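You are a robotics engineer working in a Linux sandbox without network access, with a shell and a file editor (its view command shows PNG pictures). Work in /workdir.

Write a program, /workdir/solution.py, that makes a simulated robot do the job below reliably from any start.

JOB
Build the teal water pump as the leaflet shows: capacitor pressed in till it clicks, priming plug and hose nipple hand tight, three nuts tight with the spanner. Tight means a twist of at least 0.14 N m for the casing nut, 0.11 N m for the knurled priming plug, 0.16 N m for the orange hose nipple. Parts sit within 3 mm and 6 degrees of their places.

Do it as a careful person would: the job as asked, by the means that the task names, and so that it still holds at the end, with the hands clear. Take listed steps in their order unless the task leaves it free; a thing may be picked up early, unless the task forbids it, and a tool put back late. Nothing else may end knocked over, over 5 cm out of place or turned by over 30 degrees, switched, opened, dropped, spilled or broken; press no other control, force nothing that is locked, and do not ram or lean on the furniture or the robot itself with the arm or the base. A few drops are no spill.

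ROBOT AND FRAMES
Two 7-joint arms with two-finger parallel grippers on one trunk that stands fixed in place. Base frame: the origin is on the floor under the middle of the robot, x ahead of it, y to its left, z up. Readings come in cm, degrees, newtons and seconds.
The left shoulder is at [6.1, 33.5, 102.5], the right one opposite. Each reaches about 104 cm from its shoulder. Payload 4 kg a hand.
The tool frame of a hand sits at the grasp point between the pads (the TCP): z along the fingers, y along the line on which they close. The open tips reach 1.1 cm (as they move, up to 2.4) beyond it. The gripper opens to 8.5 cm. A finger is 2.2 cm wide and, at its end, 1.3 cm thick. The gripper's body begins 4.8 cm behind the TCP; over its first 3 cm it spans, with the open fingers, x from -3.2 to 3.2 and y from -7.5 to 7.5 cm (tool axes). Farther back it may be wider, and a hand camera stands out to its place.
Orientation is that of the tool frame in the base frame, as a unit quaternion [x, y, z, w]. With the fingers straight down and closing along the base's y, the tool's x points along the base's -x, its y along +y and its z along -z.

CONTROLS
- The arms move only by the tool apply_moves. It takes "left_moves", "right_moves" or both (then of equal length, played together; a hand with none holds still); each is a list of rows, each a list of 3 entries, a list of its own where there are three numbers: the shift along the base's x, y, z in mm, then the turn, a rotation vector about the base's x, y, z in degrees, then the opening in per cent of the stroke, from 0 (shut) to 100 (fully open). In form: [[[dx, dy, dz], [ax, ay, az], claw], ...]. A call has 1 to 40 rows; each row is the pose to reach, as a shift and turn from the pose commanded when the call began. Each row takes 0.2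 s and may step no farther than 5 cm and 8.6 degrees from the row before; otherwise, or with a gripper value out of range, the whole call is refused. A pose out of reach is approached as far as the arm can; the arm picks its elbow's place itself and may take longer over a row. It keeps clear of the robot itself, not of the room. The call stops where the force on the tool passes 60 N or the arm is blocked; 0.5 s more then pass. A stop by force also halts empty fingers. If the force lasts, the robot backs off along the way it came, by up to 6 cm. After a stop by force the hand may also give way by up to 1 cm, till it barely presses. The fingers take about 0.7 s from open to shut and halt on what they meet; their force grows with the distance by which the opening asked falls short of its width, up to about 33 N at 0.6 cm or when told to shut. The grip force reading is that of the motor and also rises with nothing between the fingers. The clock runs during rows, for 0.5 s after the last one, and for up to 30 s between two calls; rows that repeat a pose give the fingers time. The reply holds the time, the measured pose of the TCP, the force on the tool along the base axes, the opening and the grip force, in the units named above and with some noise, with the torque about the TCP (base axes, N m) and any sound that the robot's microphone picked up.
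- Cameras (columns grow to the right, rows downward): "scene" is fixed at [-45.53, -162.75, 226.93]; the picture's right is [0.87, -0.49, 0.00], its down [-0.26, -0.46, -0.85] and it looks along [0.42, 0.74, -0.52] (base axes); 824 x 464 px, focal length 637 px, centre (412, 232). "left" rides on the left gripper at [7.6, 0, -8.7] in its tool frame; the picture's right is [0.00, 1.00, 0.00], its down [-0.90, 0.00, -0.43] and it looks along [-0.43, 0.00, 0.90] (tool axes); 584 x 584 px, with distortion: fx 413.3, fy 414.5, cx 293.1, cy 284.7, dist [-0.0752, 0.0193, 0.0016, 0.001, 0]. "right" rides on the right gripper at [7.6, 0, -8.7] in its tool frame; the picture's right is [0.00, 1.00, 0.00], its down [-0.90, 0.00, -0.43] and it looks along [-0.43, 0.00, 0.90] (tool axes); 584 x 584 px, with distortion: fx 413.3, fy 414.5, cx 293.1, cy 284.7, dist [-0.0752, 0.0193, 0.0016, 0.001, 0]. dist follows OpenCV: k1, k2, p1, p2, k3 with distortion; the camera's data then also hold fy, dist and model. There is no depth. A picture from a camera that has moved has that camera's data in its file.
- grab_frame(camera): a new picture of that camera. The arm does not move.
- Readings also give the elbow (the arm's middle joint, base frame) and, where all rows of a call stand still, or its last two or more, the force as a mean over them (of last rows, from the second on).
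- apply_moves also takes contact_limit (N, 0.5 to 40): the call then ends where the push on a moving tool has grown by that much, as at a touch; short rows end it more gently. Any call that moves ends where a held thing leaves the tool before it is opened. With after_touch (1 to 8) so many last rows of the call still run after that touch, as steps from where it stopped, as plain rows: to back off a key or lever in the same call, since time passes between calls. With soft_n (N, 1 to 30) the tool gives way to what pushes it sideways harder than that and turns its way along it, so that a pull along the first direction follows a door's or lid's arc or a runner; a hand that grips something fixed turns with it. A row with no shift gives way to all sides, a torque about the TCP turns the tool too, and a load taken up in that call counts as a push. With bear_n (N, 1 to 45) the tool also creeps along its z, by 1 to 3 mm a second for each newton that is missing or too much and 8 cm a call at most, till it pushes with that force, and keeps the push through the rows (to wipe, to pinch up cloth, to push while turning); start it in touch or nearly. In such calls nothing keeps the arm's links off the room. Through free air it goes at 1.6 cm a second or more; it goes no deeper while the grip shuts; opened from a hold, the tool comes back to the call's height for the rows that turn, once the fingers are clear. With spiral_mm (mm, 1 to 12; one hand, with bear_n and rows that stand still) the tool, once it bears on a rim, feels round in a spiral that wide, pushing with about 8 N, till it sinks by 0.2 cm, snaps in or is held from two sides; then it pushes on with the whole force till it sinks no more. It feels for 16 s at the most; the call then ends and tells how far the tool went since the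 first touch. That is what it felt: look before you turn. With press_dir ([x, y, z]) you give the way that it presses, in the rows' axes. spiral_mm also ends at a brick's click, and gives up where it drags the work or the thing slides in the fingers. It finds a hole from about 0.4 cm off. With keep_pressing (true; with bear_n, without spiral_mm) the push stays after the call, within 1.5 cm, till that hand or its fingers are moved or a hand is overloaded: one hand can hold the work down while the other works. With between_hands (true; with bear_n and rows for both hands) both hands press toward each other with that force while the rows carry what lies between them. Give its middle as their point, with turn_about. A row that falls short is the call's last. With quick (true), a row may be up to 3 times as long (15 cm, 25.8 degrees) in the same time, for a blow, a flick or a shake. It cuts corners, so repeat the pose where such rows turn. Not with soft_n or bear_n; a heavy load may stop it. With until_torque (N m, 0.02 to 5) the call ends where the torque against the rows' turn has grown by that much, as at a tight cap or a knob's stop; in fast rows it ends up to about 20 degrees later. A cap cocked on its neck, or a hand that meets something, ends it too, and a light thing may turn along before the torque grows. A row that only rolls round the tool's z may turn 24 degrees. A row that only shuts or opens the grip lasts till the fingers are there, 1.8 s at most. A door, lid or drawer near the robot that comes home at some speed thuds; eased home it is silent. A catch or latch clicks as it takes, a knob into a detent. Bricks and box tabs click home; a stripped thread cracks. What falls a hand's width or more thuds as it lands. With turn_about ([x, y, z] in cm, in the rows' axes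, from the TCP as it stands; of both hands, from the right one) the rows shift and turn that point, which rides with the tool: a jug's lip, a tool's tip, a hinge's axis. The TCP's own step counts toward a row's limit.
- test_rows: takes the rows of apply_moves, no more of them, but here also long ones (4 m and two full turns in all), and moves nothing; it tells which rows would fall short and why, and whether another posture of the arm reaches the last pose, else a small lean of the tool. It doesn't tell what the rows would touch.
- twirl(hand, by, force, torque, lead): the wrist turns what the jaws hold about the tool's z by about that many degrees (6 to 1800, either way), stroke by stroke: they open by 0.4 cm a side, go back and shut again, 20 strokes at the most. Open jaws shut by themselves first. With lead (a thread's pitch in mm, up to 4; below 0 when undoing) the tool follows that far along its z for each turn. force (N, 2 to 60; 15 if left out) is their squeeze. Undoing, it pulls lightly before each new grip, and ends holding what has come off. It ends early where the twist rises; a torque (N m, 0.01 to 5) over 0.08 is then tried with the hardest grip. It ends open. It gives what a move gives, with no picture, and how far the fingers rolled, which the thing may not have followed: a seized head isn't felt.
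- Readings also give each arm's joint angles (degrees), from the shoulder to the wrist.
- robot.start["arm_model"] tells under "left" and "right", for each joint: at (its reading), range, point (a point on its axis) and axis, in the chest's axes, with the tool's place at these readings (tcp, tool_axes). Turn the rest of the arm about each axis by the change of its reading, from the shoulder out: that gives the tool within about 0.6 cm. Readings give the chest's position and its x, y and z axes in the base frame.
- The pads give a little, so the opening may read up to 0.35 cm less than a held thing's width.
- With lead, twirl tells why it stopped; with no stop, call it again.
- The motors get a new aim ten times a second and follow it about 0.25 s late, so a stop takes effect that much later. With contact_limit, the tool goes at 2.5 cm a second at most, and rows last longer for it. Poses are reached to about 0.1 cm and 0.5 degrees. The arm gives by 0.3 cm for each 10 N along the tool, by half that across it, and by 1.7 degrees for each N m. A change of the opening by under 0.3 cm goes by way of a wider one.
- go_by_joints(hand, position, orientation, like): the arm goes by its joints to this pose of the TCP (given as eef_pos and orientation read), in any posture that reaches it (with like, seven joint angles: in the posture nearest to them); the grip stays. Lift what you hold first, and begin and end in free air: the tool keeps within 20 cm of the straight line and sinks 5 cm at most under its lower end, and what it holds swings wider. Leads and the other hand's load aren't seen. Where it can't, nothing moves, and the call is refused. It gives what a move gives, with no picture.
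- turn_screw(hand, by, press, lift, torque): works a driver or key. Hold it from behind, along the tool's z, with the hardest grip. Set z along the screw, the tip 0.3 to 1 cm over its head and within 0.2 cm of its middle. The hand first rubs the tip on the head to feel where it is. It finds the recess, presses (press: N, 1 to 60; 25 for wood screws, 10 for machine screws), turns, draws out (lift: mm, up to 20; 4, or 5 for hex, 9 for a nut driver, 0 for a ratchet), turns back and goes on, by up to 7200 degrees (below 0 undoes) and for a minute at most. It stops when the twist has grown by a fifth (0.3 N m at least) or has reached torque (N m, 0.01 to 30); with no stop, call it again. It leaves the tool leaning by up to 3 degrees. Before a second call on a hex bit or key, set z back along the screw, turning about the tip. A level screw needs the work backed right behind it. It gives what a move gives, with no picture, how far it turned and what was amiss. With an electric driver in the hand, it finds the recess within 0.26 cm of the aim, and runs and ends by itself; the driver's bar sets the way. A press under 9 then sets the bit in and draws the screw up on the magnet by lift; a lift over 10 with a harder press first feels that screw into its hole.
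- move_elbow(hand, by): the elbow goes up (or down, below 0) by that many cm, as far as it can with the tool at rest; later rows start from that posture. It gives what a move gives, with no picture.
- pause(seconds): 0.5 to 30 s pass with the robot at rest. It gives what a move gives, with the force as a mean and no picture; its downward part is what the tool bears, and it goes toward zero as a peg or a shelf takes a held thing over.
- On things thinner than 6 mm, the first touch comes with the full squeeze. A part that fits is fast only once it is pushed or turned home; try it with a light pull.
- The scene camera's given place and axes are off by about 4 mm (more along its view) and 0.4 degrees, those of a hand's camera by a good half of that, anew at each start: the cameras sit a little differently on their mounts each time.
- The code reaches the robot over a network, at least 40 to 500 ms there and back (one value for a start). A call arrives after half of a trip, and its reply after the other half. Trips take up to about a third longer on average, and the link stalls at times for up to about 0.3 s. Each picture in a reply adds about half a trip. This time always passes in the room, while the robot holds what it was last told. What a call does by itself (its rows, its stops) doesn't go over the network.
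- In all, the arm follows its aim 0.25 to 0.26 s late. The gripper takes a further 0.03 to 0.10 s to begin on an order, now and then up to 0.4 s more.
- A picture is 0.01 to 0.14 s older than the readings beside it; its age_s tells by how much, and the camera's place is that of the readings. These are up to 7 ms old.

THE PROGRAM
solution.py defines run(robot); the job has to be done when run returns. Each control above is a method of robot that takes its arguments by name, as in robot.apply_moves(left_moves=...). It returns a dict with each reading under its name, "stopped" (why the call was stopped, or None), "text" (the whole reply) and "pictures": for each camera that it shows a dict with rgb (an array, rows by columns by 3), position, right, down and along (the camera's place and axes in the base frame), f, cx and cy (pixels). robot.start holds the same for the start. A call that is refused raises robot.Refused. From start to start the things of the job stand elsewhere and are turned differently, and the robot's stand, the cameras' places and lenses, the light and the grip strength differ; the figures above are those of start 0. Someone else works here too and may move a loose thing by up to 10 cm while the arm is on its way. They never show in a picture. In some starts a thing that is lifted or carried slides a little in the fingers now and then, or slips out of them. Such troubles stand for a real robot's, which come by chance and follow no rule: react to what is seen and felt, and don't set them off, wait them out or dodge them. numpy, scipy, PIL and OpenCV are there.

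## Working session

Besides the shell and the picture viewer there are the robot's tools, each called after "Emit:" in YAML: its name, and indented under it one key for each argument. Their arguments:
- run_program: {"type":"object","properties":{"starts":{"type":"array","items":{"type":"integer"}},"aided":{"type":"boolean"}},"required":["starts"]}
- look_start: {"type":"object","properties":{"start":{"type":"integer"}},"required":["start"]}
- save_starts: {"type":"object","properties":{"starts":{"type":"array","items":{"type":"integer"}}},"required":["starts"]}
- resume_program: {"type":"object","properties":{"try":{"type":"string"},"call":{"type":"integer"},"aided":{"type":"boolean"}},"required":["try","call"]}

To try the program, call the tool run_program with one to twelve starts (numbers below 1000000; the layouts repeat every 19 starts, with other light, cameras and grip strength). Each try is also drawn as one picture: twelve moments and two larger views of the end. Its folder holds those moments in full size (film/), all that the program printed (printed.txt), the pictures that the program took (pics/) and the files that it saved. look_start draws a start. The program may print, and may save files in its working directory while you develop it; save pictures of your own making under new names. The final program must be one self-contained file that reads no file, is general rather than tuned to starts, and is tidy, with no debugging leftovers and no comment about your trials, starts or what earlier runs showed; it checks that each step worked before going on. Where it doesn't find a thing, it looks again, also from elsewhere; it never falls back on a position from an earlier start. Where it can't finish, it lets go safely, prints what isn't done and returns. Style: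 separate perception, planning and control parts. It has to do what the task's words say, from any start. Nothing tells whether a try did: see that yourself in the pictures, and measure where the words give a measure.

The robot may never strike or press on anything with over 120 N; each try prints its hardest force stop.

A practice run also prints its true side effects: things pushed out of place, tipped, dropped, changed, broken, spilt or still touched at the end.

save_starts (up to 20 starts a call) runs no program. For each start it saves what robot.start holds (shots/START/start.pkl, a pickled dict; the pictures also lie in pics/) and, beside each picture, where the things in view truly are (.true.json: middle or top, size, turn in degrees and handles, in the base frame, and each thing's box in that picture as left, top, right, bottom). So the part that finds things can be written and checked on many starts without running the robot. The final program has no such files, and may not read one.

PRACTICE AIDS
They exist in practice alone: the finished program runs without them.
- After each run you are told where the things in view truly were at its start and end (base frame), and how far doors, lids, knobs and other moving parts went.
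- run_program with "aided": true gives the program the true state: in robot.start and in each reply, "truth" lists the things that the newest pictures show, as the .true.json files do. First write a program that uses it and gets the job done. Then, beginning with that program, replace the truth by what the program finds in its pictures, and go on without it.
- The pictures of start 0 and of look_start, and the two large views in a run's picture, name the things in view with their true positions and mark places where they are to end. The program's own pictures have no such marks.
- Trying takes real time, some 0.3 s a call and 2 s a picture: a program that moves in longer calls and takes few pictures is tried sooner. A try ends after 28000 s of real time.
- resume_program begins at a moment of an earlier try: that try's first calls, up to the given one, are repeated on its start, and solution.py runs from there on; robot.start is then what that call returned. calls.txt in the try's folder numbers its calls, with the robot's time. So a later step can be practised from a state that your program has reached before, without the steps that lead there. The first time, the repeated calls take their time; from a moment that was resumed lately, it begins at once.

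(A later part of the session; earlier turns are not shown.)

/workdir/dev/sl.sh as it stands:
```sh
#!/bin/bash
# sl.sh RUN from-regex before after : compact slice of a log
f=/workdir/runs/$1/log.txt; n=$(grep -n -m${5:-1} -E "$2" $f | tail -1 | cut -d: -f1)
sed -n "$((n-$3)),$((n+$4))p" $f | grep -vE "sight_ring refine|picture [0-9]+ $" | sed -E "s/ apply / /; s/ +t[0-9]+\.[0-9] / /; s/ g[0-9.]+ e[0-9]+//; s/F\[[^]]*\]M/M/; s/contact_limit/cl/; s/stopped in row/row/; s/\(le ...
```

```bash
cd /workdir; cat dev/src/50_arm.py; cat dev/src/10_head.py
```

```text
# ======================================================================================
# Control
# ======================================================================================

STROKE = 8.5
SAG = 1.5                   # how far the tool may sink on its way through free air


class Arm:
    """The left arm, moved by absolute poses."""

    def __init__(self, robot):
        self.robot = robot
        self.kinematics = Kinematics(robot.start["arm_model"]["left"],
                                     np.array(robot.start["chest position"]))
        self.mount = np.eye(4)
        self.opening = STROKE
        self.heard = ""
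        self.load = 0.0
        self.read(robot.start)
        self.aim = self.pose

    def read(self, reply):
        self.reply = reply
        self.pose = frame(reply["left_eef_pos"], Rotation.from_quat(reply["left_orientation"]).as_matrix())
        self.width = reply["left_width"]
        self.angles = np.array(reply["left_joint angles"])
        self.force = np.array(reply.get("left_mean force", reply["left_force"]))
        self.torque = np.array(reply["left_wrist_torque"])
        self.stopped = reply["stopped"]
        self.heard += reply["text"]
        return self.stopped

    def call(self, control, goal=None, **arguments):
        """Runs a control, keeps track of the commanded pose, and notices a lost load."""
        stopped = self.read(getattr(self.robot, control)(**arguments))
        if goal is not None and stopped and "row's line" in stopped:
            way = goal[:3, 3] - self.aim[:3, 3]
            share = (self.pose - self.aim)[:3, 3] @ way / max(way @ way, 1e-9)
            self.aim = between(self.aim, goal, np.clip(share, 0, 1))
        elif goal is not None and not stopped and np.linalg.norm((goal - self.pose)[:3, 3]) < 1.0:
            self.aim = goal
        elif control != "pause":
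            self.aim = self.pose
        if self.load and (self.width < 0.6 * self.load or "left the tool" in (stopped or "")):
            self.load = 0.0
            raise Dropped("it slipped out of the fingers")
        if "left the tool" in (stopped or ""):
            raise Failed("a move was cut short")
        return stopped

    def play(self, steps, **options):
        """Runs rows given as (shift, turn, opening) from the commanded pose."""
        rows = [[[float(v) for v in np.multiply(shift, 10)], [float(v) for v in rotation],
                 float(np.clip(100 * opening / STROKE, 0, 100))] for shift, rotation, opening in steps]
        poses = [frame(self.aim[:3, 3] + shift,
                       Rotation.from_rotvec(rotation, degrees=True).as_matrix() @ self.aim[:3, :3])
                 for shift, rotation, _ in steps]
        if not self.elbow_allows(poses):
            self.call("move_elbow", self.aim, hand="left", by=10)
            if self.stopped or not self.elbow_allows(poses):
                raise Failed("the elbow would swing out too far")
        self.opening = steps[-1][2]
        return self.call("apply_moves", poses[-1], left_moves=rows, **options)

    def elbow_allows(self, poses):
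        swing = self.kinematics.track(self.angles, [])[0]
        return self.kinematics.track(self.angles, poses)[0] < max(ELBOW_ROOM, swing + 2)

    def step(self, shift=(0, 0, 0), rotation=(0, 0, 0), pace=3.0, spin=6.0, hold=0, opening=None, **options):
        """Shifts and turns the hand in a straight line, by at most pace and spin a row."""
        shift, rotation = np.array(shift, float), np.array(rotation, float)
        opening = self.opening if opening is None else opening
        count = int(np.ceil(max(np.linalg.norm(shift) / pace, np.linalg.norm(rotation) / spin, 1e-6)))
        count = min(count, 40 - hold)
        shares = [min(1, (k + 1) / count) for k in range(count + hold)]
        return self.play([(shift * s, rotation * s, opening) for s in shares], **options)

    def move(self, pose, **options):
        return self.step(pose[:3, 3] - self.aim[:3, 3], turn_between(self.aim, pose), **options)

    def follow(self, waypoints, **options):
        """Runs through (pose, opening) pairs, one to a row."""
        return self.play([(pose[:3, 3] - self.aim[:3, 3], turn_between(self.aim, pose), opening)
                          for pose, opening in waypoints], **options)

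    def orbit(self, centre, angle, hold=0):
        """Turns the hand about an upright axis."""
        waypoints = arc(self.aim, centre, 0, angle, 1 + int(abs(angle) / 6), self.opening)
        return self.follow(waypoints + waypoints[-1:] * hold)

    def settle(self, pose, within=0.04, tries=6):
        """Moves to a pose and works off the error that the joints' friction leaves."""
        self.move(pose, pace=1.5, hold=3)
        for _ in range(tries):
            miss, twist = pose[:3, 3] - self.pose[:3, 3], turn_between(self.pose, pose)
            if self.stopped or (np.linalg.norm(miss * [1, 1, 0.5]) < within and np.linalg.norm(twist) < 0.4):
                break
            self.step(0.6 * miss, twist if np.linalg.norm(twist) > 0.3 else 0 * twist, hold=3)

    def swing(self, pose, ahead=()):
        """Goes to a pose in free air by the joints, which also renews the posture."""
        angles = self.kinematics.posture(pose, ahead)
        if angles is None:
            raise Failed("a place is out of the arm's reach")
        self.swing_by(pose, angles, 3)

    def swing_by(self, pose, angles, splits):
        """Where the tool would sag on its way, or no way is found, it goes in halves."""
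        halfway, middle, sag = self.kinematics.halfway(self.angles, angles)
        if sag < SAG or not splits:
            try:
                if self.call("go_by_joints", pose, hand="left", position=pose[:3, 3].tolist(), like=angles.tolist(),
                             orientation=Rotation.from_matrix(pose[:3, :3]).as_quat().tolist()):
                    raise Failed("the arm met something on its way")
                return
            except self.robot.Refused:
                if not splits:
                    raise
        self.swing_by(halfway, middle, splits - 1)
        self.swing_by(pose, angles, splits - 1)

    def travel(self, pose, clear, ahead=()):
        """Goes up to the clear height, across, and down to the pose."""
        if self.pose[2, 3] < clear - 0.5:
            aloft = self.kinematics.aloft(self.pose, clear)
            (self.move if self.elbow_allows([aloft]) else self.swing)(aloft)
        self.swing(self.kinematics.aloft(pose, clear), [pose, *ahead])
        if np.linalg.norm(self.pose[:3, 3] - pose[:3, 3]) > 0.3:
            self.move(pose, pace=0.5, contact_limit=12)
        if self.stopped:
            raise Failed("the hand met something on its way")

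    def lower(self, depth, force, pace=0.1):
        """Goes straight down; tells whether it touched something."""
        return self.step(-UP * depth, pace=pace, contact_limit=force)

    def feel(self, force):
        """Presses down, feels round in a small spiral for the way in, and pushes on."""
        row = [[0, 0, 0], [0, 0, 0], 100 * self.opening / STROKE]
        self.call("apply_moves", left_moves=[row] * 3, bear_n=force, spiral_mm=2.5, press_dir=[0, 0, -1])

    def grip(self, opening):
        self.load = 0.0
        self.step(opening=opening, hold=1)
        return self.width

    def twist(self, centre):
        """The torque with which the hand turns a thing clockwise about an upright axis."""
        return float(self.torque[2] + np.cross(self.pose[:3, 3] - centre, self.force)[2] / 100)

    def sidestep(self):
        """The shift that would ease a sideways push on the resting tool, if there is one."""
        push = self.force * [1, 1, 0]
        return np.clip(0.03 * push, -0.12, 0.12) * (np.linalg.norm(push) > 1.2)

    def relax(self, centre):
        """Takes the sideways push and the twist about an upright axis off the resting tool."""
        for _ in range(4):
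            twist, aside = self.twist(centre), self.sidestep()
            if abs(twist) < 0.07 and not aside.any():
                return
            self.follow([(shifted(turned(self.aim, 7 * twist, centre), aside), self.opening)] * 4)

    def wait(self, seconds=0.5):
        self.call("pause", seconds=seconds)

    def look(self):
        self.wait()
        picture = self.robot.grab_frame(camera="left")["pictures"]["left"]
        return View(picture, self.pose, self.width, self.mount)


"""Builds the teal water pump of the leaflet with the left arm.

Lengths are in cm and angles in degrees.  A pose is a 4 x 4 matrix in the base frame.
"""
import copy
import itertools
from dataclasses import dataclass, field, replace

import cv2
import numpy as np
from scipy.ndimage import maximum_filter
from scipy.optimize import least_squares
from scipy.spatial.transform import Rotation

UP = np.array([0.0, 0.0, 1.0])


class Failed(Exception):
    """A step of the job did not work."""


class Dropped(Failed):
    """The held thing has left the fingers."""


# ======================================================================================
# Geometry
# ======================================================================================

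def unit(v):
    return np.asarray(v, float) / np.linalg.norm(v, axis=-1, keepdims=True)


def wrap(angle, period=360.0):
    return (angle + period / 2) % period - period / 2


def polar(radius, angle, z=0.0):
    return np.array([radius * np.cos(np.radians(angle)), radius * np.sin(np.radians(angle)), z])


def bearing_of(v):
    return float(np.degrees(np.arctan2(v[1], v[0])))


def turn(axis, angle):
    return Rotation.from_rotvec(unit(axis) * angle, degrees=True).as_matrix()


def frame(position=(0, 0, 0), rotation=None):
    pose = np.eye(4)
    pose[:3, 3] = position
    if rotation is not None:
        pose[:3, :3] = rotation
    return pose


def upright(position, yaw=0.0):
    return frame(position, turn(UP, yaw))


def inverse(pose):
    return frame(-pose[:3, :3].T @ pose[:3, 3], pose[:3, :3].T)


def place(pose, points):
    return np.asarray(points, float) @ pose[:3, :3].T + pose[:3, 3]


def shifted(pose, shift):
    return frame(pose[:3, 3] + shift, pose[:3, :3])


def raised(pose, height):
    return shifted(pose, UP * height)


def turned(pose, angle, centre, axis=UP):
    rotation = turn(axis, angle)
    return frame(centre + rotation @ (pose[:3, 3] - centre), rotation @ pose[:3, :3])


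def yaw_of(pose):
    return bearing_of(pose[:3, 0])


def lean_of(pose):
    return float(np.degrees(np.arccos(np.clip(pose[2, 2], -1, 1))))


def tipping(pose):
    """The turn about its foot that has brought a thing from upright to its lean."""
    rotation = turn(polar(1, bearing_of(pose[:3, 2]) + 90), lean_of(pose))
    return frame(pose[:3, 3] - rotation @ pose[:3, 3], rotation)


def turn_between(start, end):
    return Rotation.from_matrix(end[:3, :3] @ start[:3, :3].T).as_rotvec(degrees=True)


def gap(a, b):
    """Level distance between two poses."""
    return float(np.linalg.norm(a[:2, 3] - b[:2, 3]))


def hand_axes(yaw, tilt=0.0):
    """Fingers down, leaning by tilt toward yaw, the camera on the side they lean to."""
    return turn(UP, yaw) @ turn([0, 1, 0], -tilt) @ np.diag([1.0, -1.0, -1.0])


def tip_reach(width):
    """How far the finger tips stand beyond the tool point at an opening."""
    return float(np.sqrt(5.75 ** 2 - (width / 2 - 0.55) ** 2) - 3.3)


def finger_boxes(width):
    """Boxes in the tool's frame that hold the fingers and their links, as ranges of x, y and z."""
    half, tip = width / 2, tip_reach(width)
    boxes = np.array([[(-1.15, 1.15), (half - 0.05, half + 1.4), (tip - 4.0, tip + 0.05)],
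                      [(-1.5, 1.5), (half + 0.4, half + 2.6), (tip - 5.6, tip - 3.2)],
                      [(-2.0, 2.0), (1.6, half + 2.6), (-6.3, tip - 5.2)]])
    return np.vstack([boxes, boxes * [[1], [-1], [1]]])


def box_points(box, count=2):
    return np.array(list(itertools.product(*(np.linspace(*span, count) for span in box))))
```

```bash
cd /workdir; cat dev/src/40_plan.py
```

```text
# ======================================================================================
# Planning
# ======================================================================================

CAMERA_AT = np.array([7.6, 0.0, -8.7])
CAMERA_LOOK = unit([-0.43, 0.0, 0.903])
LEVEL_TILT = 25.5           # at this lean of the hand its camera looks straight down
HAND_BODY = ((-3.8, 3.8), (-3.8, 3.8), (-14.0, -4.8))
HAND_CAMERA = ((5.0, 10.0), (-2.2, 2.2), (-11.5, -7.5))
HAND_WRIST = ((-5.0, 5.0), (-5.0, 5.0), (-35.0, -16.0))
WRIST_BACK = 30.95
WRIST_REACH = 72.3
WRIST_BEND = 15.0           # with a straighter wrist the elbow's way can't be foreseen
TEST_PANEL = box_points(((81.0, 95.0), (-13.0, 0.8), (0.0, 12.0)), 8)        # fixed on the bench
ELBOW_ROOM = 8.0            # how far outboard of the shoulder the elbow may go
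WRIST_LIMIT = ((37.0, 51.0), (45.0, 56.3))      # x, and the y beyond which the forearm meets door frame or wall


def view_pose(target, distance, yaw=0.0, tilt=LEVEL_TILT):
    """The hand's pose from which its camera looks at a point."""
    axes = hand_axes(yaw, tilt)
    return frame(target - axes @ (distance * CAMERA_LOOK + CAMERA_AT), axes)


def pinch(point, width, yaw, tilt, depth):
    """The hand's pose with a point between the pads, so far behind the tips."""
    axes = hand_axes(yaw, tilt)
    return frame(point - axes[:, 2] * (tip_reach(width) - depth), axes)


def hand_points(pose, opening):
    return place(pose, np.vstack([box_points(box, 4) for box in (*finger_boxes(opening), HAND_BODY, HAND_CAMERA)]))


@dataclass
class Grip:
    """Where the fingers take a part: its width there, and the height of the tips' lowest corner."""
    width: float
    low: float
    tilt: float = 0.0
    depth: float = 0.4      # how far behind the tips the pads cross the part's axis
    spare: float = 1.6      # how much wider the fingers open to reach round it
    offset: tuple = (0, 0)  # of the fingers from the part's axis: toward the camera, and to the left
    yaw: float = 0.0        # of the hand on the part
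    period: float = 0.0     # the turn after which the same grip fits again; 0 for any

    def pose(self, foot, yaw, tilt=None):
        tilt = self.tilt if tilt is None else tilt
        height = self.low + self.depth * np.cos(np.radians(tilt)) + 1.1 * np.sin(np.radians(abs(tilt)))
        return pinch(foot + turn(UP, yaw) @ [*self.offset, height], self.width, yaw, tilt, self.depth)

    def yaws(self, pose):
        if not self.period:
            return np.arange(-90.0, 91.0, 5.0)
        return wrap(yaw_of(pose) + self.yaw + np.arange(0, 360, self.period))


@dataclass
class Seat:
    """Where a part goes, in the housing's frame."""
    part: Part
    grip: Grip
    foot: np.ndarray        # where its foot ends
    entry: float            # the height of its foot where it begins to go on
    period: float = 0.0     # the turn after which it fits again; 0 for any
    look: Part = None       # how the pump looks from then on, if that changes
    reach: float = 0.0      # if not 0, the height down to which its foot is carried
    slack: float = 0.3      # how far short of that it may stop
    proud: float = 0.4      # how much too high it may look in its place
    twist: float = 0.0      # for a screwed fitting, the torque to give it


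CUP_GRIP = Grip(3.68, 3.9, 28, 0.95, 1.8)
SPANNER_GRIP = Grip(1.35, -0.3, spare=1.05, offset=(-7.6, 0), yaw=180, period=360)

CAPACITOR_SEAT = Seat(CAPACITOR, Grip(3.0, 3.1, 25, 1.1), CUP * [1, 1, 0] + UP * 4.3, CUP[2], proud=1.4)
ROTOR_SEAT = Seat(ROTOR, Grip(1.2, 9.4, 28, 1.6, 2.0), UP * 3.0, 9.8)
BEARING_SEAT = Seat(BEARING, Grip(3.2, 0.15), UP * 11.2, SHAFT_TOP)
SHIELD_SEAT = Seat(SHIELD, Grip(4.15, 2.13), UP * 10.8, SHAFT_TOP, 120, SHIELDED)
GASKET_SEAT = Seat(GASKET, Grip(1.0, -0.45, spare=0.7, offset=(0, -4.0), yaw=-90, period=360),
                   UP * 12.4, 13.9, look=GASKETED, reach=14.15)
SEAL_SEAT = Seat(SEAL, Grip(2.4, 0.3), UP * 13.4, SHAFT_TOP)
IMPELLER_SEAT = Seat(IMPELLER, Grip(5.85, 0.08, spare=1.35, yaw=-6.5, period=60), UP * 14.8, SHAFT_TOP, 360)
CASING_SEAT = Seat(CASING, Grip(3.5, 4.55, 22, 0.55), UP * 12.58, STUD_TOP + 0.15, 360, CLOSED)
PLUG_SEAT = Seat(PLUG, Grip(2.2, 1.05), PLUG_PORT + UP * 11.8, 17.55,
                 reach=17.3, slack=0.6, proud=0.6, twist=0.17)
NIPPLE_SEAT = Seat(NIPPLE, Grip(3.3, 1.2), NIPPLE_PORT + UP * 11.78, 18.75,
                   reach=18.45, slack=0.6, proud=0.7, twist=0.225)

NUT_FOOT = 13.58
NUT_SEATS = {angle: Seat(NUT, Grip(1.3, 0.1, spare=1.0, period=60), polar(STUD_CIRCLE, angle, NUT_FOOT),
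                         STUD_TOP, 180, reach=14.33, slack=0.42) for angle in STUD_ANGLES}
STACK_SEATS = (CAPACITOR_SEAT, ROTOR_SEAT, BEARING_SEAT, SHIELD_SEAT, GASKET_SEAT, SEAL_SEAT, IMPELLER_SEAT)
SEATS = (*STACK_SEATS, CASING_SEAT, *NUT_SEATS.values(), PLUG_SEAT, NIPPLE_SEAT)
NUT_OFFSET = 0.6            # the pads stand this far outward of a nut that they turn, to clear the casing
NUT_STROKE = 60.0
NUT_RUN = 2160.0            # the turn from the start of the thread to just over the casing
NUT_ROUNDS = (15.0, 30.0, 45.0, 75.0, 900.0)    # how far beyond that the nuts are brought, one after the other
NUT_FIRM = 0.075
NUT_SHUT, NUT_LOOSE = 0.9, 1.9
NUT_TWIST = 0.26
SPANNER_PLAY = 12.0         # how far the spanner turns on a nut that is already tight
SPANNER_ROOM = {0.0: (-80, 112), 120.0: (-112, 112), -120.0: (-112, 80)}   # from a stud's outward line
FITTING_LEAD = 0.17
FIRST_TURN = 130.0          # that starts a fitting's thread
LIFT_SPARE = 1.5            # how much wider than a fallen part the fingers open

STACKING_PLACE = upright((73.5, 30.3, 0), 0.0)
SCREWING_PLACE = upright((69.7, 36.5, 0), -66.0)
PARKING_PLACE = np.array([52.0, 30.0, 28.0])
PUMP_ROOM = (ring(9.5, STUD_TOP) + ring(5.0, STUD_TOP, CUP)).points      # to be kept free at a working place
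TOW_PIVOT = np.array([1.7, 0.0, 0.0])
TOW_TURN = 36.0


def clearance(pose, opening, obstacles):
    """How far the hand stays from things given as points with all below them solid."""
    near = obstacles[np.linalg.norm((obstacles - pose[:3, 3])[:, :2], axis=1) < 14]
    apart = hand_points(pose, opening)[:, None] - near
    return float(np.maximum(np.linalg.norm(apart[..., :2], axis=2), apart[..., 2]).min(initial=9.0))


def choose_grasp(kinematics, grip, pose, obstacles, goal=None, period=0.0, shun=(), ground=None):
    """The hand's yaw and lean for taking a part, so that it can also be brought to a goal.

    shun: grasps that have failed.
    ground: what stands round a part that is not on its holder.
    """
    foot, opening, options = pose[:3, 3], grip.width + grip.spare, []
    heading = kinematics.heading(foot) if period else max(0.0, kinematics.heading(foot))
    for lean in (0, 6, 12, 20):
        tilt, yaws = grip.tilt + lean, grip.yaws(pose)
        levels = [grip.pose(foot, yaw, tilt) for yaw in yaws]
        hands = np.array([hand_points(tipping(pose) @ level, opening) for level in levels])
        overlaps = ground.overlap(hands) if ground else np.zeros(len(yaws))
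        for yaw, level, hand, overlap in zip(yaws, levels, hands, overlaps - overlaps.min()):
            grasp = tipping(pose) @ level
            poses = [raised(grasp, 4)]
            cost = 2000 * (lean + overlap) + wrap(yaw - heading * bool(tilt)) ** 2
            cost += 2e4 * (hand_points(level, opening)[:, 2].min() - hand[:, 2].min())
            if goal is not None and period:
                carried = upright(goal[:3, 3], yaw_of(pose) + wrap(yaw_of(goal) - yaw_of(pose), period))
                poses.append(raised(carried @ inverse(pose) @ grasp, 3))
                cost += yaw_of(poses[1]) ** 2
            if all(kinematics.reaches(p) and abs(yaw_of(p)) < 125 for p in poses):
                cost += 1e5 * max(0.0, 0.6 - clearance(grasp, opening, obstacles))
                cost += 5e4 * sum(abs(wrap(yaw - yaw_of(other), 180)) < 25 for other in shun)
                options.append((cost, yaw, tilt))
        for cost, yaw, tilt in sorted(options)[:6]:
            grasp = tipping(pose) @ grip.pose(foot, yaw, tilt)
            if (cost < 2000 * (lean + 6) or lean == 20) and kinematics.can_descend(grasp, foot[2] + 22):
                return yaw, tilt
    raise Failed("it lies out of the arm's reach")


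class Ground:
    """How high things stand on the bench: the holders, the known things, and the walls."""

    def __init__(self, maps, earlier, bodies, bench):
        def shows(test, pictures):
            return np.any([test(image) & clear for image, clear in pictures], 0)

        holders = ~shows(is_mat, maps) & (~shows(is_mat, earlier) | shows(is_wood, maps))
        heights = 1.5 * cv2.medianBlur(holders.astype(np.uint8), 5)
        heights[MAP_XS > 88.0] = heights[:, MAP_YS > 60.0] = 99.0
        self.bench, self.tops = bench, bench + heights
        for points in (*bodies, TEST_PANEL + UP * bench):
            self.add(points)

    def add(self, points):
        hull = cv2.convexHull(self.cells(points)[:, ::-1].astype(np.int32))
        patch = cv2.fillConvexPoly(np.zeros_like(self.tops), hull, points[:, 2].max())
        self.tops = np.maximum(self.tops, cv2.dilate(patch, np.ones((7, 7))))

    @staticmethod
    def cells(points):
        cells = np.round((points[..., :2] - [MAP_XS[0], MAP_YS[0]]) / MAP_STEP).astype(int)
        return np.clip(cells, 0, [len(MAP_XS) - 1, len(MAP_YS) - 1])

    def overlap(self, points):
        """How deep points reach into things, summed."""
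        cells = self.cells(points)
        return np.clip(self.tops[cells[..., 0], cells[..., 1]] + 0.1 - points[..., 2], 0, 2).sum(-1)


@dataclass
class Lift:
    """A way to take a fallen part, and the lean of the hand that sets it down again."""
    grasp: np.ndarray
    width: float
    tilt: float
    cost: float

    def points(self, pose):
        return np.vstack([hand_points(pose, self.width + LIFT_SPARE), place(pose, box_points(HAND_WRIST, 5))])


def waist(part, pose):
    """The middle of a part's thickest piece, and its width."""
    radius, low, high = max(part.solid.cylinders)
    return place(pose, UP * (low + high) / 2), 2 * radius


def lifts(part, pose):
    """Ways to turn a fallen part: upright if the hand can lean that far, else only onto its side."""
    (point, width), axis = waist(part, pose), pose[:3, 2]
    tipping_angle = np.degrees(np.arctan2(part.solid.cylinders[0][0], part.height / 2))
    settles = tipping_angle - 8 if tipping_angle > 45 else 0.0      # from this lean it drops onto its foot
    ends = ((0, settles, 0), (90, 0, 40), (-90, 0, 40))
    period = 180 if part.solid.reversible else 360
    yaws = np.arange(-150, 151, 30) if axis[2] < -0.9 else bearing_of(axis) + np.array([0, 180])
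    rolls = (0, -12, 12, -22, 22) if abs(axis[2]) < 0.45 else (0,)
    for yaw, tilt, depth in itertools.product(yaws, (-35, -28, -14, 0, 14, 28, 45, 62), (1.0, 0.6, 0.25)):
        lean = np.degrees(np.arctan2(axis @ polar(1, yaw), axis[2]))
        for (end, slack, cost), turns, roll in itertools.product(ends, (-period, 0, period), rolls):
            needed = tilt + lean + turns - end
            setting = np.clip(np.clip(needed, -28, 62), needed - slack, needed + slack)
            if -35 <= setting <= 78 and not (end and part is IMPELLER):
                cost += max(0, setting - 62) + 0.1 * (abs(tilt) + abs(needed - setting)) + 0.6 * abs(roll) - 4 * depth
                yield Lift(turned(pinch(point, width, yaw, tilt, depth), roll, point, axis), width, setting, cost)
    if abs(axis[2]) < 0.45 and 2 < part.height < 6.5:
        for side, tilt, depth in itertools.product((90, -90), (-20, 0, 20, 40), (0.8, 0.3)):
            grasp = pinch(place(pose, UP * part.height / 2), part.height, bearing_of(axis) + side, tilt, depth)
            yield Lift(grasp, part.height, tilt, 50 + 0.1 * abs(tilt) - 4 * depth)


def shield_lifts(pose):
    """Ways to stand the upturned shield on its edge, one finger in its recess and one on its rim."""
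    for yaw, askew, side, tilt in itertools.product(STUD_ANGLES, (0, -10, 10), (1, -1), (-14, -20)):
        grip = Grip(3.45, 1.25, tilt, 0.6, offset=(0, 2.97 * side))
        grasp = SHIELD.upended(pose) @ grip.pose(np.zeros(3), yaw + askew)
        yield Lift(grasp, grip.width, tilt + 93, 0.2 * abs(askew) - 0.3 * tilt)


def level_lifts(part, pose):
    """Ways to carry an upright part elsewhere."""
    grip = next(seat.grip for seat in SEATS if seat.part is part)
    for yaw, lean in itertools.product(grip.yaws(pose), (0, 12)):
        grasp = tipping(pose) @ grip.pose(pose[:3, 3], yaw, grip.tilt + lean)
        yield Lift(grasp, grip.width, grip.tilt + lean, lean + 0.03 * abs(yaw))


def choose_lift(kinematics, part, pose, ground, shun, clear):
    """The best way to take a part that has gone astray; shun: grasps that have failed."""
    def cost(lift):
        again = sum(np.linalg.norm(turn_between(lift.grasp, grasp)) < 13 for grasp in shun)
        return lift.cost + 1000 * again + 8 * ground.overlap(lift.points(lift.grasp))

    def off_the_bench(lift):
        lowest = min(hand_points(lift.grasp, lift.width + spare)[:, 2].min() for spare in (0, LIFT_SPARE))
        return lowest > ground.bench + 0.05

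    options = level_lifts(part, pose)
    if fallen(part, pose):
        options = filter(off_the_bench, shield_lifts(pose) if part is SHIELD else lifts(part, pose))
    for lift in sorted(options, key=cost):
        if kinematics.can_descend(lift.grasp, clear):
            return lift
    raise Failed("it lies out of the arm's reach")


def choose_drag(kinematics, part, pose, ground, clear):
    """The pose of the shut fingers on top of a part that can't be taken, and a shift that draws it into the open."""
    body = place(pose, part.solid.edges.points if part.solid else part.body)
    middle = waist(part, pose)[0] if part.solid else pose[:3, 3]
    foot, top = np.r_[middle[:2], body[:, 2].min()], np.ptp(body[:, 2])
    room = np.vstack([ring(part.radius + margin, 0.2).points for margin in (1.0, 2.5, 4.0)]) + foot
    lengths = (4.0, 8.0) if foot[2] < ground.bench + 0.6 else (4.0,)
    options = []
    for yaw, tilt in itertools.product(range(-120, 121, 30), (15, 35, 60)):
        hand = Grip(0.0, top, tilt, 0.0, offset=(0.8 * np.cos(np.radians(tilt)), 0)).pose(foot, yaw)
        swept = np.vstack([hand_points(hand, 0.0), place(hand, box_points(HAND_WRIST, 5)), body + 0.3 * UP])
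        for length, direction in itertools.product(lengths, range(0, 360, 20)):
            shift = polar(length, direction)
            plumb = pinch(foot + shift + 6 * UP, 0.0, 0.0, 0.0, 0.0)
            cost = sum(ground.overlap(swept + share * shift) for share in (0, 0.15, 0.4, 0.7, 1))
            cost += 0.5 * ground.overlap(room + shift) + 12 * gap(plumb, kinematics.within_reach(plumb))
            if kinematics.reaches(shifted(hand, shift)) and foot[0] + shift[0] > 52:
                options.append((cost + 0.2 * tilt + 0.03 * abs(yaw) + length, hand, shift))
    for _, hand, shift in sorted(options, key=lambda option: option[0])[:300]:
        if kinematics.can_descend(hand, clear):
            return hand, shift
    raise Failed("it lies out of the arm's reach")


def choose_spot(kinematics, part, pose, lift, ground, clear):
    """The hand's pose that sets a lifted part down on the bare mat, with room to take it up again."""
    spots = np.array(list(itertools.product(np.arange(51, 80, 1.5), np.arange(4, 56, 1.5), [ground.bench])))
    options = []
    for yaw in range(-140, 141, 20):
        hand = frame(rotation=hand_axes(yaw, lift.tilt))
        rest = hand @ inverse(lift.grasp) @ pose
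        (point, width), edges = waist(part, rest), place(rest, part.solid.edges.points)
        origin = np.r_[point[:2], edges[:, 2].min()]
        hand, point, edges = shifted(hand, -origin), point - origin, edges - origin
        lying = 75 < lean_of(rest) < 105
        if lying and part is SHIELD:
            point, lying = polar(-part.radius, yaw, part.height), False
        again = pinch(point, width, bearing_of(rest[:3, 2]) * lying, -28 * lying, 0.3)
        if abs(yaw_of(again)) > 150:
            continue
        points = np.vstack([lift.points(hand), lift.points(again), edges, ring(part.radius + 0.8, 0.2, point).points,
                            ring(part.radius / 2, 0.2, point).points])
        for spot, overlap in zip(spots, ground.overlap(points + spots[:, None])):
            if kinematics.reaches(shifted(again, spot + 5 * UP)):
                cost = 8 * overlap + 0.03 * abs(yaw) + 0.1 * gap(frame(spot), pose)
                options.append((cost, shifted(hand, spot)))
    for _, hand in sorted(options, key=lambda option: option[0])[:300]:
        if kinematics.can_descend(hand, clear):
            return hand
    raise Failed("there is no room to set it down")


def standoff(pose, distance):
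    """A pose short of another from which the camera sees past the held part."""
    yaw = yaw_of(pose)
    back = shifted(pose, polar(-distance, yaw, 1.5))
    return turned(back, -15 if lean_of(pose) > 168 else 0, back[:3, 3], polar(1, yaw + 90))


def arc(pose, centre, start, end, rows, opening):
    """Waypoints that turn the hand about an upright axis."""
    return [(turned(pose, start + (end - start) * (k + 1) / rows, centre), opening) for k in range(rows)]


def nut_hand(centre, outward):
    """The hand's pose at the start of a stroke on a nut, with its tips just over the casing's ear."""
    grip = Grip(1.3, NUT_FOOT + 0.13, offset=(NUT_OFFSET if abs(wrap(outward)) < 90 else -NUT_OFFSET, 0))
    return grip.pose(centre, wrap(outward, 180) + NUT_STROKE / 2)


def nut_stroke(start, centre, begin=0.0, end=NUT_STROKE, rows=3):
    """Waypoints that turn a nut, with a light push onto its thread."""
    return arc(raised(start, -0.04), centre, -begin, -end, rows, NUT_SHUT)


def nut_regrip(start, centre):
    """Waypoints that open the fingers, turn them back and shut them on the next pair of flats."""
    back = arc(start, centre, -NUT_STROKE, 0, 3, NUT_LOOSE)
    return [(nut_stroke(start, centre)[-1][0], NUT_LOOSE), *back, back[-1], (start, NUT_SHUT)]


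def tow_path(start, goal):
    """Poses of the pump while it is drawn by its cup like a trailer: swivel, roll, swivel."""
    goal = upright([*goal[:2, 3], start[2, 3]], yaw_of(goal))
    first, last = place(start, TOW_PIVOT), place(goal, TOW_PIVOT)
    heading = yaw_of(start) + wrap(bearing_of(first - last) - yaw_of(start), 180)
    corners = [start, goal]
    if abs(place(inverse(start), last)[1]) > 1.6:
        corners[1:1] = [upright(pivot - turn(UP, heading) @ TOW_PIVOT, heading) for pivot in (first, last)]
    poses = []
    for a, b in zip(corners, corners[1:]):
        count = 1 + int(np.linalg.norm(place(b, CUP) - place(a, CUP)) / 0.5)
        poses += [between(a, b, (k + 1) / count) for k in range(count)]
    return list(itertools.takewhile(lambda p: abs(wrap(yaw_of(p) - yaw_of(start))) <= TOW_TURN, poses))[:37]


def stands_at(pump, goal):
    """Whether the pump stands near enough to a working place."""
    x, y = (pump - goal)[:2, 3]
    return -0.8 < x < 0.65 and abs(y) < 2.2 and abs(wrap(yaw_of(pump) - yaw_of(goal))) < 5.5


def workable(kinematics, pump):
    """Whether the fingers and the spanner can get at all three nuts."""
    hands = [nut_hand(place(pump, polar(STUD_CIRCLE, angle)), yaw_of(pump) + angle) for angle in STUD_ANGLES]
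    return (gap(pump, SCREWING_PLACE) < 4.0 and abs(wrap(yaw_of(pump) - yaw_of(SCREWING_PLACE))) < 16
            and all(kinematics.reaches(raised(hand, 2.0)) for hand in hands)
            and all(spanner_sweep(kinematics, pump, angle) for angle in STUD_ANGLES))


def wiggle(start, centre, radius):
    """Waypoints that circle outward and back while they rock about an upright axis."""
    rocked = [turned(start, 3.0 * np.sin(k * np.pi / 2.5), centre) for k in range(1, 31)]
    return [(shifted(pose, polar(radius * np.sin(k * np.pi / 30), 45 * k)), 0.0) for k, pose in enumerate(rocked, 1)]


def rocking(start, centre, rise, angle):
    """Waypoints that rise while they rock about an upright axis."""
    shares = np.linspace(0, 1, 25 if angle else 11)[1:]
    return [(raised(turned(start, angle * np.sin(8 * np.pi * share), centre), rise * share), 0.0) for share in shares]


def spanner_sweep(kinematics, pump, angle):
    """The directions of the handle, first and last, between which a nut can be turned, or None."""
    outward = yaw_of(pump) + angle
    centre = place(pump, polar(STUD_CIRCLE, angle, STUD_TOP + 1.0))
    low, high = SPANNER_ROOM[angle]
    runs = [[]]
    for handle in outward + np.arange(high, low - 1, -2.0):
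        pose = SPANNER_GRIP.pose(centre, handle + 180)
        if kinematics.reaches(pose) and abs(yaw_of(pose)) < 106:
            runs[-1].append(handle)
        elif runs[-1]:
            runs.append([])
    handles = max(runs, key=len)
    if len(handles) < 31:
        return None
    sweeps = [(handles[k], handles[min(k + 35, len(handles) - 1)]) for k in range(max(1, len(handles) - 35))]
    first, last = min(sweeps, key=lambda sweep: abs(wrap(np.mean(sweep) + 180)))
    return max(first, last + 67), last


def between(start, end, share):
    rotation = Rotation.from_rotvec(turn_between(start, end) * share, degrees=True).as_matrix()
    return frame(start[:3, 3] + share * (end[:3, 3] - start[:3, 3]), rotation @ start[:3, :3])


class Kinematics:
    """The arm's chain of joints, to choose postures with the elbow up and inboard."""

    def __init__(self, model, chest):
        self.rest, self.range = np.array(model["at"]), np.array(model["range"])
        self.points, self.axes = np.array(model["point"]) + chest, unit(model["axis"])
        self.tool = frame(np.array(model["tcp"]) + chest, np.array(model["tool_axes"]).T)
        self.shoulder = self.points[1]

    def forward(self, angles):
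        rotations = Rotation.from_rotvec(self.axes * (angles - self.rest)[:, None], degrees=True).as_matrix()
        link, points, axes = np.eye(4), [], []
        for point, axis, rotation in zip(self.points, self.axes, rotations):
            points.append(place(link, point))
            axes.append(link[:3, :3] @ axis)
            link = link @ frame(point - rotation @ point, rotation)
        return link @ self.tool, np.array(points), np.array(axes)

    def correction(self, angles, pose, joints):
        """The least change of some joints that brings the tool to a pose, and the miss before it."""
        tool, points, axes = self.forward(angles)
        miss = np.r_[pose[:3, 3] - tool[:3, 3], 30 * np.radians(turn_between(tool, pose))]
        jacobian = np.c_[np.cross(axes, tool[:3, 3] - points), 30 * axes].T * joints
        step = np.degrees(jacobian.T @ np.linalg.solve(jacobian @ jacobian.T + 2 * np.eye(6), miss))
        return step * min(1, 20 / (np.abs(step).max() + 1e-9)), np.abs(miss).max()

    def solve(self, pose, swivel):
        angles = np.array([0, 45, swivel, 60, 0, 60, np.clip(-yaw_of(pose), -165, 165)], float)
        for _ in range(80):
            step, miss = self.correction(angles, pose, np.arange(7) != 2)
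            if miss < 0.05:
                flipped = np.r_[angles[:4], wrap(angles[4] + 180), -angles[5], wrap(angles[6] + 180)]
                return flipped if min(abs(angles[4]), abs(angles[6])) > 100 else angles
            angles = np.clip(angles + step, self.range[:, 0] + 2, self.range[:, 1] - 2)
        return None

    def track(self, angles, poses):
        """How far the elbow gets outboard of the shoulder on the way through some poses, and the wrist's least bend."""
        here, points, _ = self.forward(angles)
        widest, bend = points[3, 1], abs(angles[5])
        for pose in poses:
            count = 1 + int(np.linalg.norm(turn_between(here, pose)) / 5 + np.linalg.norm((pose - here)[:3, 3]) / 2)
            for k in range(count):
                angles = angles + self.correction(angles, between(here, pose, (k + 1) / count), 1)[0]
                bend = min(bend, abs(angles[5]))
            here = pose
            widest = max(widest, self.forward(angles)[1][3, 1])
        return widest - self.shoulder[1], bend

    def posture(self, pose, ahead=()):
        """Joint angles for a pose that keep the elbow inboard and the wrist bent, also through the poses ahead."""
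        options = []
        for swivel in range(10, 90, 10):
            angles = self.solve(pose, swivel)
            swing, bend = (np.inf, 0.0) if angles is None else self.track(angles, ahead)
            if swing < 3.0 and bend > WRIST_BEND:
                return angles
            if swing < ELBOW_ROOM - 1.5:
                options.append((max(swing, 0.0) + max(WRIST_BEND - bend, 0.0), swivel, angles))
        return min(options)[2] if options else None

    def halfway(self, start, end):
        """A pose and its joint angles midway between two postures, and how far the tool would sag there."""
        middle = (start + end) / 2
        first, tool, last = (self.forward(angles)[0] for angles in (start, middle, end))
        pose = self.within_reach(frame((first + last)[:3, 3] / 2, tool[:3, :3]))
        return pose, middle, min(first[2, 3], last[2, 3]) - tool[2, 3]

    def can_descend(self, pose, clear):
        """Whether the hand gets down to a pose from the clear height, with the wrist bent."""
        above = raised(pose, 4)
        angles = self.posture(self.aloft(above, clear), [above, pose]) if self.reaches(above) else None
        return angles is not None and abs(angles[5]) > WRIST_BEND and abs(angles[6]) < 165

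    def aloft(self, pose, clear):
        return self.within_reach(raised(pose, max(0.0, clear - pose[2, 3])))

    def reaches(self, pose):
        wrist = place(pose, [0, 0, -WRIST_BACK])
        return np.linalg.norm(wrist - self.shoulder) < WRIST_REACH and wrist[1] < np.interp(wrist[0], *WRIST_LIMIT)

    def heading(self, point):
        return bearing_of(point - self.shoulder)

    def within_reach(self, pose):
        """The pose, drawn off the wall and toward the shoulder on its level as far as needed."""
        for _ in range(200):
            wrist = place(pose, [0, 0, -WRIST_BACK])
            pose = shifted(pose, [0, min(0.0, np.interp(wrist[0], *WRIST_LIMIT) - 0.01 - wrist[1]), 0])
            if self.reaches(pose):
                break
            pose = shifted(pose, polar(-0.2, self.heading(wrist)))
        return pose
```

```bash
cd /workdir; W=230 dev/sl.sh 033_start36 "arm was blocked" 22 14 1
```

```text
#299 [2] [0.0,0.0,0.0] r0.0 c0 -> [66.87,35.35,80.56] y-14.0 l27.9 M[-0.03,-0.06,0.46] T[0.32,-0.07,0.15] w3.6 
#300 [18] [-6.6,82.5,0.0] r35.8 c0 -> [66.38,42.92,80.6] y-49.8 l28.2 M[1.75,-6.15,2.19] T[-0.18,0.07,0.26] w3.56 
#301 [2] [0.0,0.0,0.0] r0.0 c64 -> [66.38,42.92,80.6] y-49.8 l28.2 M[-0.03,-0.22,-0.03] T[0.03,0.0,0.03] w5.46 
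#302 [5] [2.0,-6.2,140.5] r0.3 c64 -> [66.46,42.98,94.41] y-49.8 l28.2 F[1.3,-0.2,0.2] T[-0.02,-0.01,-0.01] w5.46 
#303 go_by -> [66.9,36.23,101.3] y0.0 l25.4 F[-0.7,0.6,0.7] T[0.0,-0.01,-0.03] w5.46 
#305 picture 51 T housing [69.5,36.8,81.4] y-155.0 t0; rotor [70.1,35.5,83.7] y-158.0 t0; shield [70.5,34.6,86.1] y-155.0 t0; gasket [70.1,35.6,86.5] y-159.0 t0; impeller [70.1,35.5,89.5] y-153.0 t0; capacitor [66.9,42.3,81.3] y-1
    find_pump detect pump (70.20,35.47,74.05) y55.5 l0.0 s0.60 | (62.19,36.05,74.05) y4.7 l0.0 s0.08
    find_pump refine (70.20,35.47,74.05) y-64.6 l0.0 d[ 0. -0.  0.] dy-0.0 s0.60
    fetch choose_grasp (np.float64(30.0), 22)
#306 [2] [0.0,0.0,0.0] r0.0 c60 -> [66.9,36.25,101.26] y0.0 l25.4 M[0.17,-0.32,-0.24] T[0.01,0.0,-0.01] w5.16 
#307 go_by -> [78.13,8.4,94.5] y29.8 l21.8 F[0.1,0.4,0.7] T[-0.02,-0.02,-0.03] w5.16 
#308 [17] [17.9,-8.9,-82.3] r0.0 c60 {'cl': 12} -> [79.9,7.59,86.3] y29.8 l21.8 F[0.8,0.0,-0.4] T[0.0,-0.02,-0.03] w5.16 
#310 picture 52 T plug [75.5,-15.2,74.6] y-90.0 t90
    spot detect casing (80.67,7.72,74.05) y17.1 l0.0 s0.64
#311 [6] [2.0,-0.9,-27.0] r0.1 c60 {'cl': 6} -> [80.14,7.51,83.68] y29.8 l21.8 F[0.4,-0.2,0.2] T[0.0,-0.02,-0.03] w5.16 
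#312 [10] [0.0,0.0,-24.5] r0.0 c60 {'cl': 5} -> [80.15,7.4,81.21] y29.8 l21.8 F[-0.1,-0.1,-0.1] T[0.02,0.0,-0.01] w5.16 
#313 [4] [0.0,0.0,0.0] r0.0 c60 -> [80.16,7.39,81.23] y29.8 l21.8 M[0.0,0.0,0.11] T[0.0,0.0,0.0] w5.16 
#314 [4] [-0.4,0.0,-0.4] r0.4 c60 -> [80.06,7.38,81.18] y30.2 l22.2 M[0.1,0.24,0.09] T[0.01,0.05,-0.02] w5.16 
#315 [2] [0.0,0.0,0.0] r0.0 c0 -> [80.05,7.4,81.2] y30.4 l22.2 M[-0.39,0.34,0.12] T[-0.14,-0.01,0.01] w3.48 
#316 [3] [0.0,0.0,30.0] r0.0 c0 -> [79.6,7.51,82.36] y29.8 l21.4 F[-0.2,0.6,-6.4] T[0.01,0.06,0.01] w3.48 
#318 picture 53 T casing [81.2,7.5,78.1] y-73.0 t2; plug [75.5,-19.2,74.6] y-90.0 t90; lead [62.4,-13.2,74.2] yNone tNone
    check_hold in_hand casing (80.01,7.91,75.06) y16.7 l1.7 change p[-0.02  0.   -0.01] r[ 0.1  0.1 -0.3] s0.61
#319 [6] [-35.9,17.9,167.6] r0.1 c0 -> [76.15,9.52,82.29] y27.6 l18.7 F[-0.7,1.6,-9.2] T[0.0,-0.07,0.0] w3.48 row 5 : the arm was blocked; CMD=MEAS
#320 go_by -> [69.64,34.48,94.16] y-28.0 l21.5 F[0.3,1.6,-0.6] T[-0.13,-0.07,-0.04] w0.0 stopped : the held thing left the tool; CMD=MEAS
PRINT fitting the casing: it slipped out of the fingers
#321 [8] [0.0,0.0,40.0] r0.0 c0 {'cl': 8} -> [69.69,34.25,98.11] y-28.1 l21.4 F[0.8,-0.6,-0.9] T[0.03,-0.05,-0.03] w0.0 
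#322 go_by -> [67.56,37.12,98.63] y-32.2 l25.4 F[0.1,0.9,-0.2] T[0.0,0.02,-0.01] w0.0 
#323 [5] [0.0,0.0,-22.2] r0.0 c0 {'cl': 12} -> [67.53,37.06,96.36] y-32.1 l25.6 F[0.0,-0.1,0.7] T[-0.03,-0.02,-0.01] w0.0 
#324 [2] [0.0,0.0,0.0] r0.0 c100 -> [67.53,37.05,96.39] y-32.1 l25.6 M[-0.38,-0.12,0.15] T[-0.04,0.01,0.05] w8.51 
#326 picture 54 T housing [67.5,40.9,81.4] y-132.0 t0; rotor [68.6,39.9,83.7] y-136.0 t0; shield [69.3,39.3,86.1] y-131.0 t0; gasket [68.6,39.9,86.5] y-136.0 t0; impeller [68.5,39.9,89.5] y-130.0 t0; casing [68.4,25.3,77.1] y-163.
    overview refine (70.60,38.29,74.05) y-65.5 l0.0 d[0.4  2.83 0.  ] dy-1.0 s0.03
    overview refine (70.01,36.11,74.05) y-64.3 l0.0 d[-0.2   0.64  0.  ] dy0.3 s0.04
#327 [1] [-0.3,-0.9,22.2] r0.2 c100 -> [67.53,37.17,98.54] y-32.1 l25.6 F[0.6,-0.4,0.9] T[0.01,-0.02,0.0] w8.51 
#328 go_by -> [67.09,35.48,101.31] y0.0 l25.3 F[0.4,0.3,0.6] T[-0.01,0.01,0.0] w8.51 
    find_pump detect pump (68.64,39.90,74.05) y-41.4 l0.0 s0.54 | (61.57,35.64,74.05) y-4.0 l0.0 s0.06
    find_pump refine (68.64,39.90,74.05) y-41.4 l0.0 d[-0. -0.  0.] dy0.0 s0.54
```

```bash
cd /workdir; grep -n "running down nut 2" runs/033_start45/log.txt | cut -c1-200 | head -30; cat dev/sl.sh
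```

```text
532:STEP 10 running down nut 2 call 382 t810.5 real 1675 cpu 85
556:PRINT running down nut 2: it slipped out of the fingers
649:PRINT running down nut 2: the hand met something on its way
840:PRINT running down nut 2: it lies out of the arm's reach
948:PRINT running down nut 2: the fingers met something
1047:PRINT running down nut 2: it lies out of the arm's reach
1254:PRINT running down nut 2: it lies out of the arm's reach
1366:PRINT running down nut 2: the fingers did not close on it
1399:PRINT running down nut 2: it lies out of the arm's reach
1615:PRINT running down nut 2: the fingers did not close on it
1727:PRINT running down nut 2: the fingers did not close on it
1854:PRINT running down nut 2: the fingers did not close on it
2073:PRINT running down nut 2: the fingers did not close on it
#!/bin/bash
# sl.sh RUN from-regex before after : compact slice of a log
f=/workdir/runs/$1/log.txt; n=$(grep -n -m${5:-1} -E "$2" $f | tail -1 | cut -d: -f1)
sed -n "$((n-$3)),$((n+$4))p" $f | grep -vE "sight_ring refine|picture [0-9]+ $" | sed -E "s/ apply / /; s/ +t[0-9]+\.[0-9] / /; s/ g[0-9.]+ e[0-9]+//; s/F\[[^]]*\]M/M/; s/contact_limit/cl/; s/stopped in row/row/; s/\(left hand\)//; s/the commanded pose is now the measured one/CMD=MEAS/; s/the commanded pose now lies on the row.s line/CMD=LINE/" | cut -c1-${W:-170} | awk '/foot_height|  twist/{printf " %s%s",substr($1,1,1),$2; next}{printf "\n%s",$0}'; echo
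```

```bash
cd /workdir; ls runs/033_start36/ runs/033_start36/film; grep -nE "^#(307|312|315|316|319|320) " runs/033_start36/log.txt | cut -c1-330; grep -E "^(307|316|319|320)\b" runs/033_start36/calls.txt | cut -c1-400; for s in 38 39 40 42; do grep -A30 "STEP 8 " runs/033_start$s/log.txt | grep -m1 -E "\[0.0,0.0,30.0\]" | cut -c1-200;  awk '/STEP 8 /{f=1} f&&/\[0.0,0.0,30.0\]/{print; exit}' runs/033_start$s/log.txt | cut -c1-200; done; cat runs/033_start36/printed.txt | tail -30 | cut -c1-200
```

```text
runs/033_start36/:
calls.txt
ck
film
film.png
log.txt
maps.pkl
pics
printed.txt
shots.pkl
solution.py

runs/033_start36/film:
00_0s.png
01_46s.png
02_98s.png
03_144s.png
04_182s.png
05_254s.png
06_319s.png
07_445s.png
08_550s.png
09_763s.png
10_892s.png
11_990s.png
374:#307 go_by   t589.1 -> [78.13,8.4,94.5] y29.8 l21.8 F[0.1,0.4,0.7] T[-0.02,-0.02,-0.03] w5.16 g0.0 e16 
379:#312 apply [10] [0.0,0.0,-24.5] r0.0 c60 {'contact_limit': 5} t599.7 -> [80.15,7.4,81.21] y29.8 l21.8 F[-0.1,-0.1,-0.1] T[0.02,0.0,-0.01] w5.16 g0.0 e15 
382:#315 apply [2] [0.0,0.0,0.0] r0.0 c0  t603.9 -> [80.05,7.4,81.2] y30.4 l22.2 F[-1.0,0.7,1.1]M[-0.39,0.34,0.12] T[-0.14,-0.01,0.01] w3.48 g35.9 e14 
383:#316 apply [3] [0.0,0.0,30.0] r0.0 c0  t605.0 -> [79.6,7.51,82.36] y29.8 l21.4 F[-0.2,0.6,-6.4] T[0.01,0.06,0.01] w3.48 g36.1 e14 
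386:#319 apply [6] [-35.9,17.9,167.6] r0.1 c0  t609.7 -> [76.15,9.52,82.29] y27.6 l18.7 F[-0.7,1.6,-9.2] T[0.0,-0.07,0.0] w3.48 g35.7 e15 stopped in row 5 (left hand): the arm was blocked; the commanded pose is now the measured one
387:#320 go_by   t615.8 -> [69.64,34.48,94.16] y-28.0 l21.5 F[0.3,1.6,-0.6] T[-0.13,-0.07,-0.04] w0.0 g28.7 e31 stopped (left hand): the held thing left the tool; the commanded pose is now the measured one
307 589.1 s go_by_joints
316 605.0 s apply_moves
319 609.7 s apply_moves
320 615.8 s go_by_joints
#374 apply [3] [0.0,0.0,30.0] r0.0 c0  t743.6 -> [79.01,15.5,84.03] y20.2 l21.7 F[-0.6,1.0,-7.8] T[0.03,0.02,-0.01] w3.59 g39.8 e19 
#323 apply [3] [0.0,0.0,30.0] r0.0 c0  t682.0 -> [81.54,14.89,84.12] y24.8 l21.8 F[0.4,-1.0,-6.4] T[-0.01,0.05,0.0] w3.58 g33.5 e19 
#317 apply [3] [0.0,0.0,30.0] r0.0 c0  t607.6 -> [78.97,11.56,84.26] y34.9 l21.9 F[1.0,-0.3,-7.2] T[-0.03,0.09,0.0] w3.48 g31.0 e16 
#336 apply [3] [0.0,0.0,30.0] r0.0 c0  t651.2 -> [79.0,7.55,84.2] y30.2 l21.7 F[0.9,0.0,-5.0] T[0.02,0.1,0.0] w3.53 g31.3 e15 
VARIANT B
fitting the casing: it slipped out of the fingers
fitting the casing: the hand met something on its way
fitting the casing: the fingers met something at the cup
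fitting the casing: the fingers met something at the cup
fitting the casing: the fingers met something at the cup
fitting the casing: the fingers met something at the cup
fitting the casing: the fingers met something at the cup
fitting the casing: the fingers met something at the cup
fitting the casing: the fingers met something at the cup
fitting the casing: the fingers met something at the cup
fitting the casing: the fingers met something at the cup
fitting the casing: the fingers met something at the cup
fitting the casing: the fingers met something at the cup
fitting the casing: the fingers met something at the cup
Stopped (fitting the casing). Not done: fitting the casing; running down nut 1; running down nut 2; running down nut 3; turning the nuts finger tight; tightening nut 1; tightening nut 2; tightening nu
rss 419 real 1713 calls 525 t 989.9 cpu 99
```

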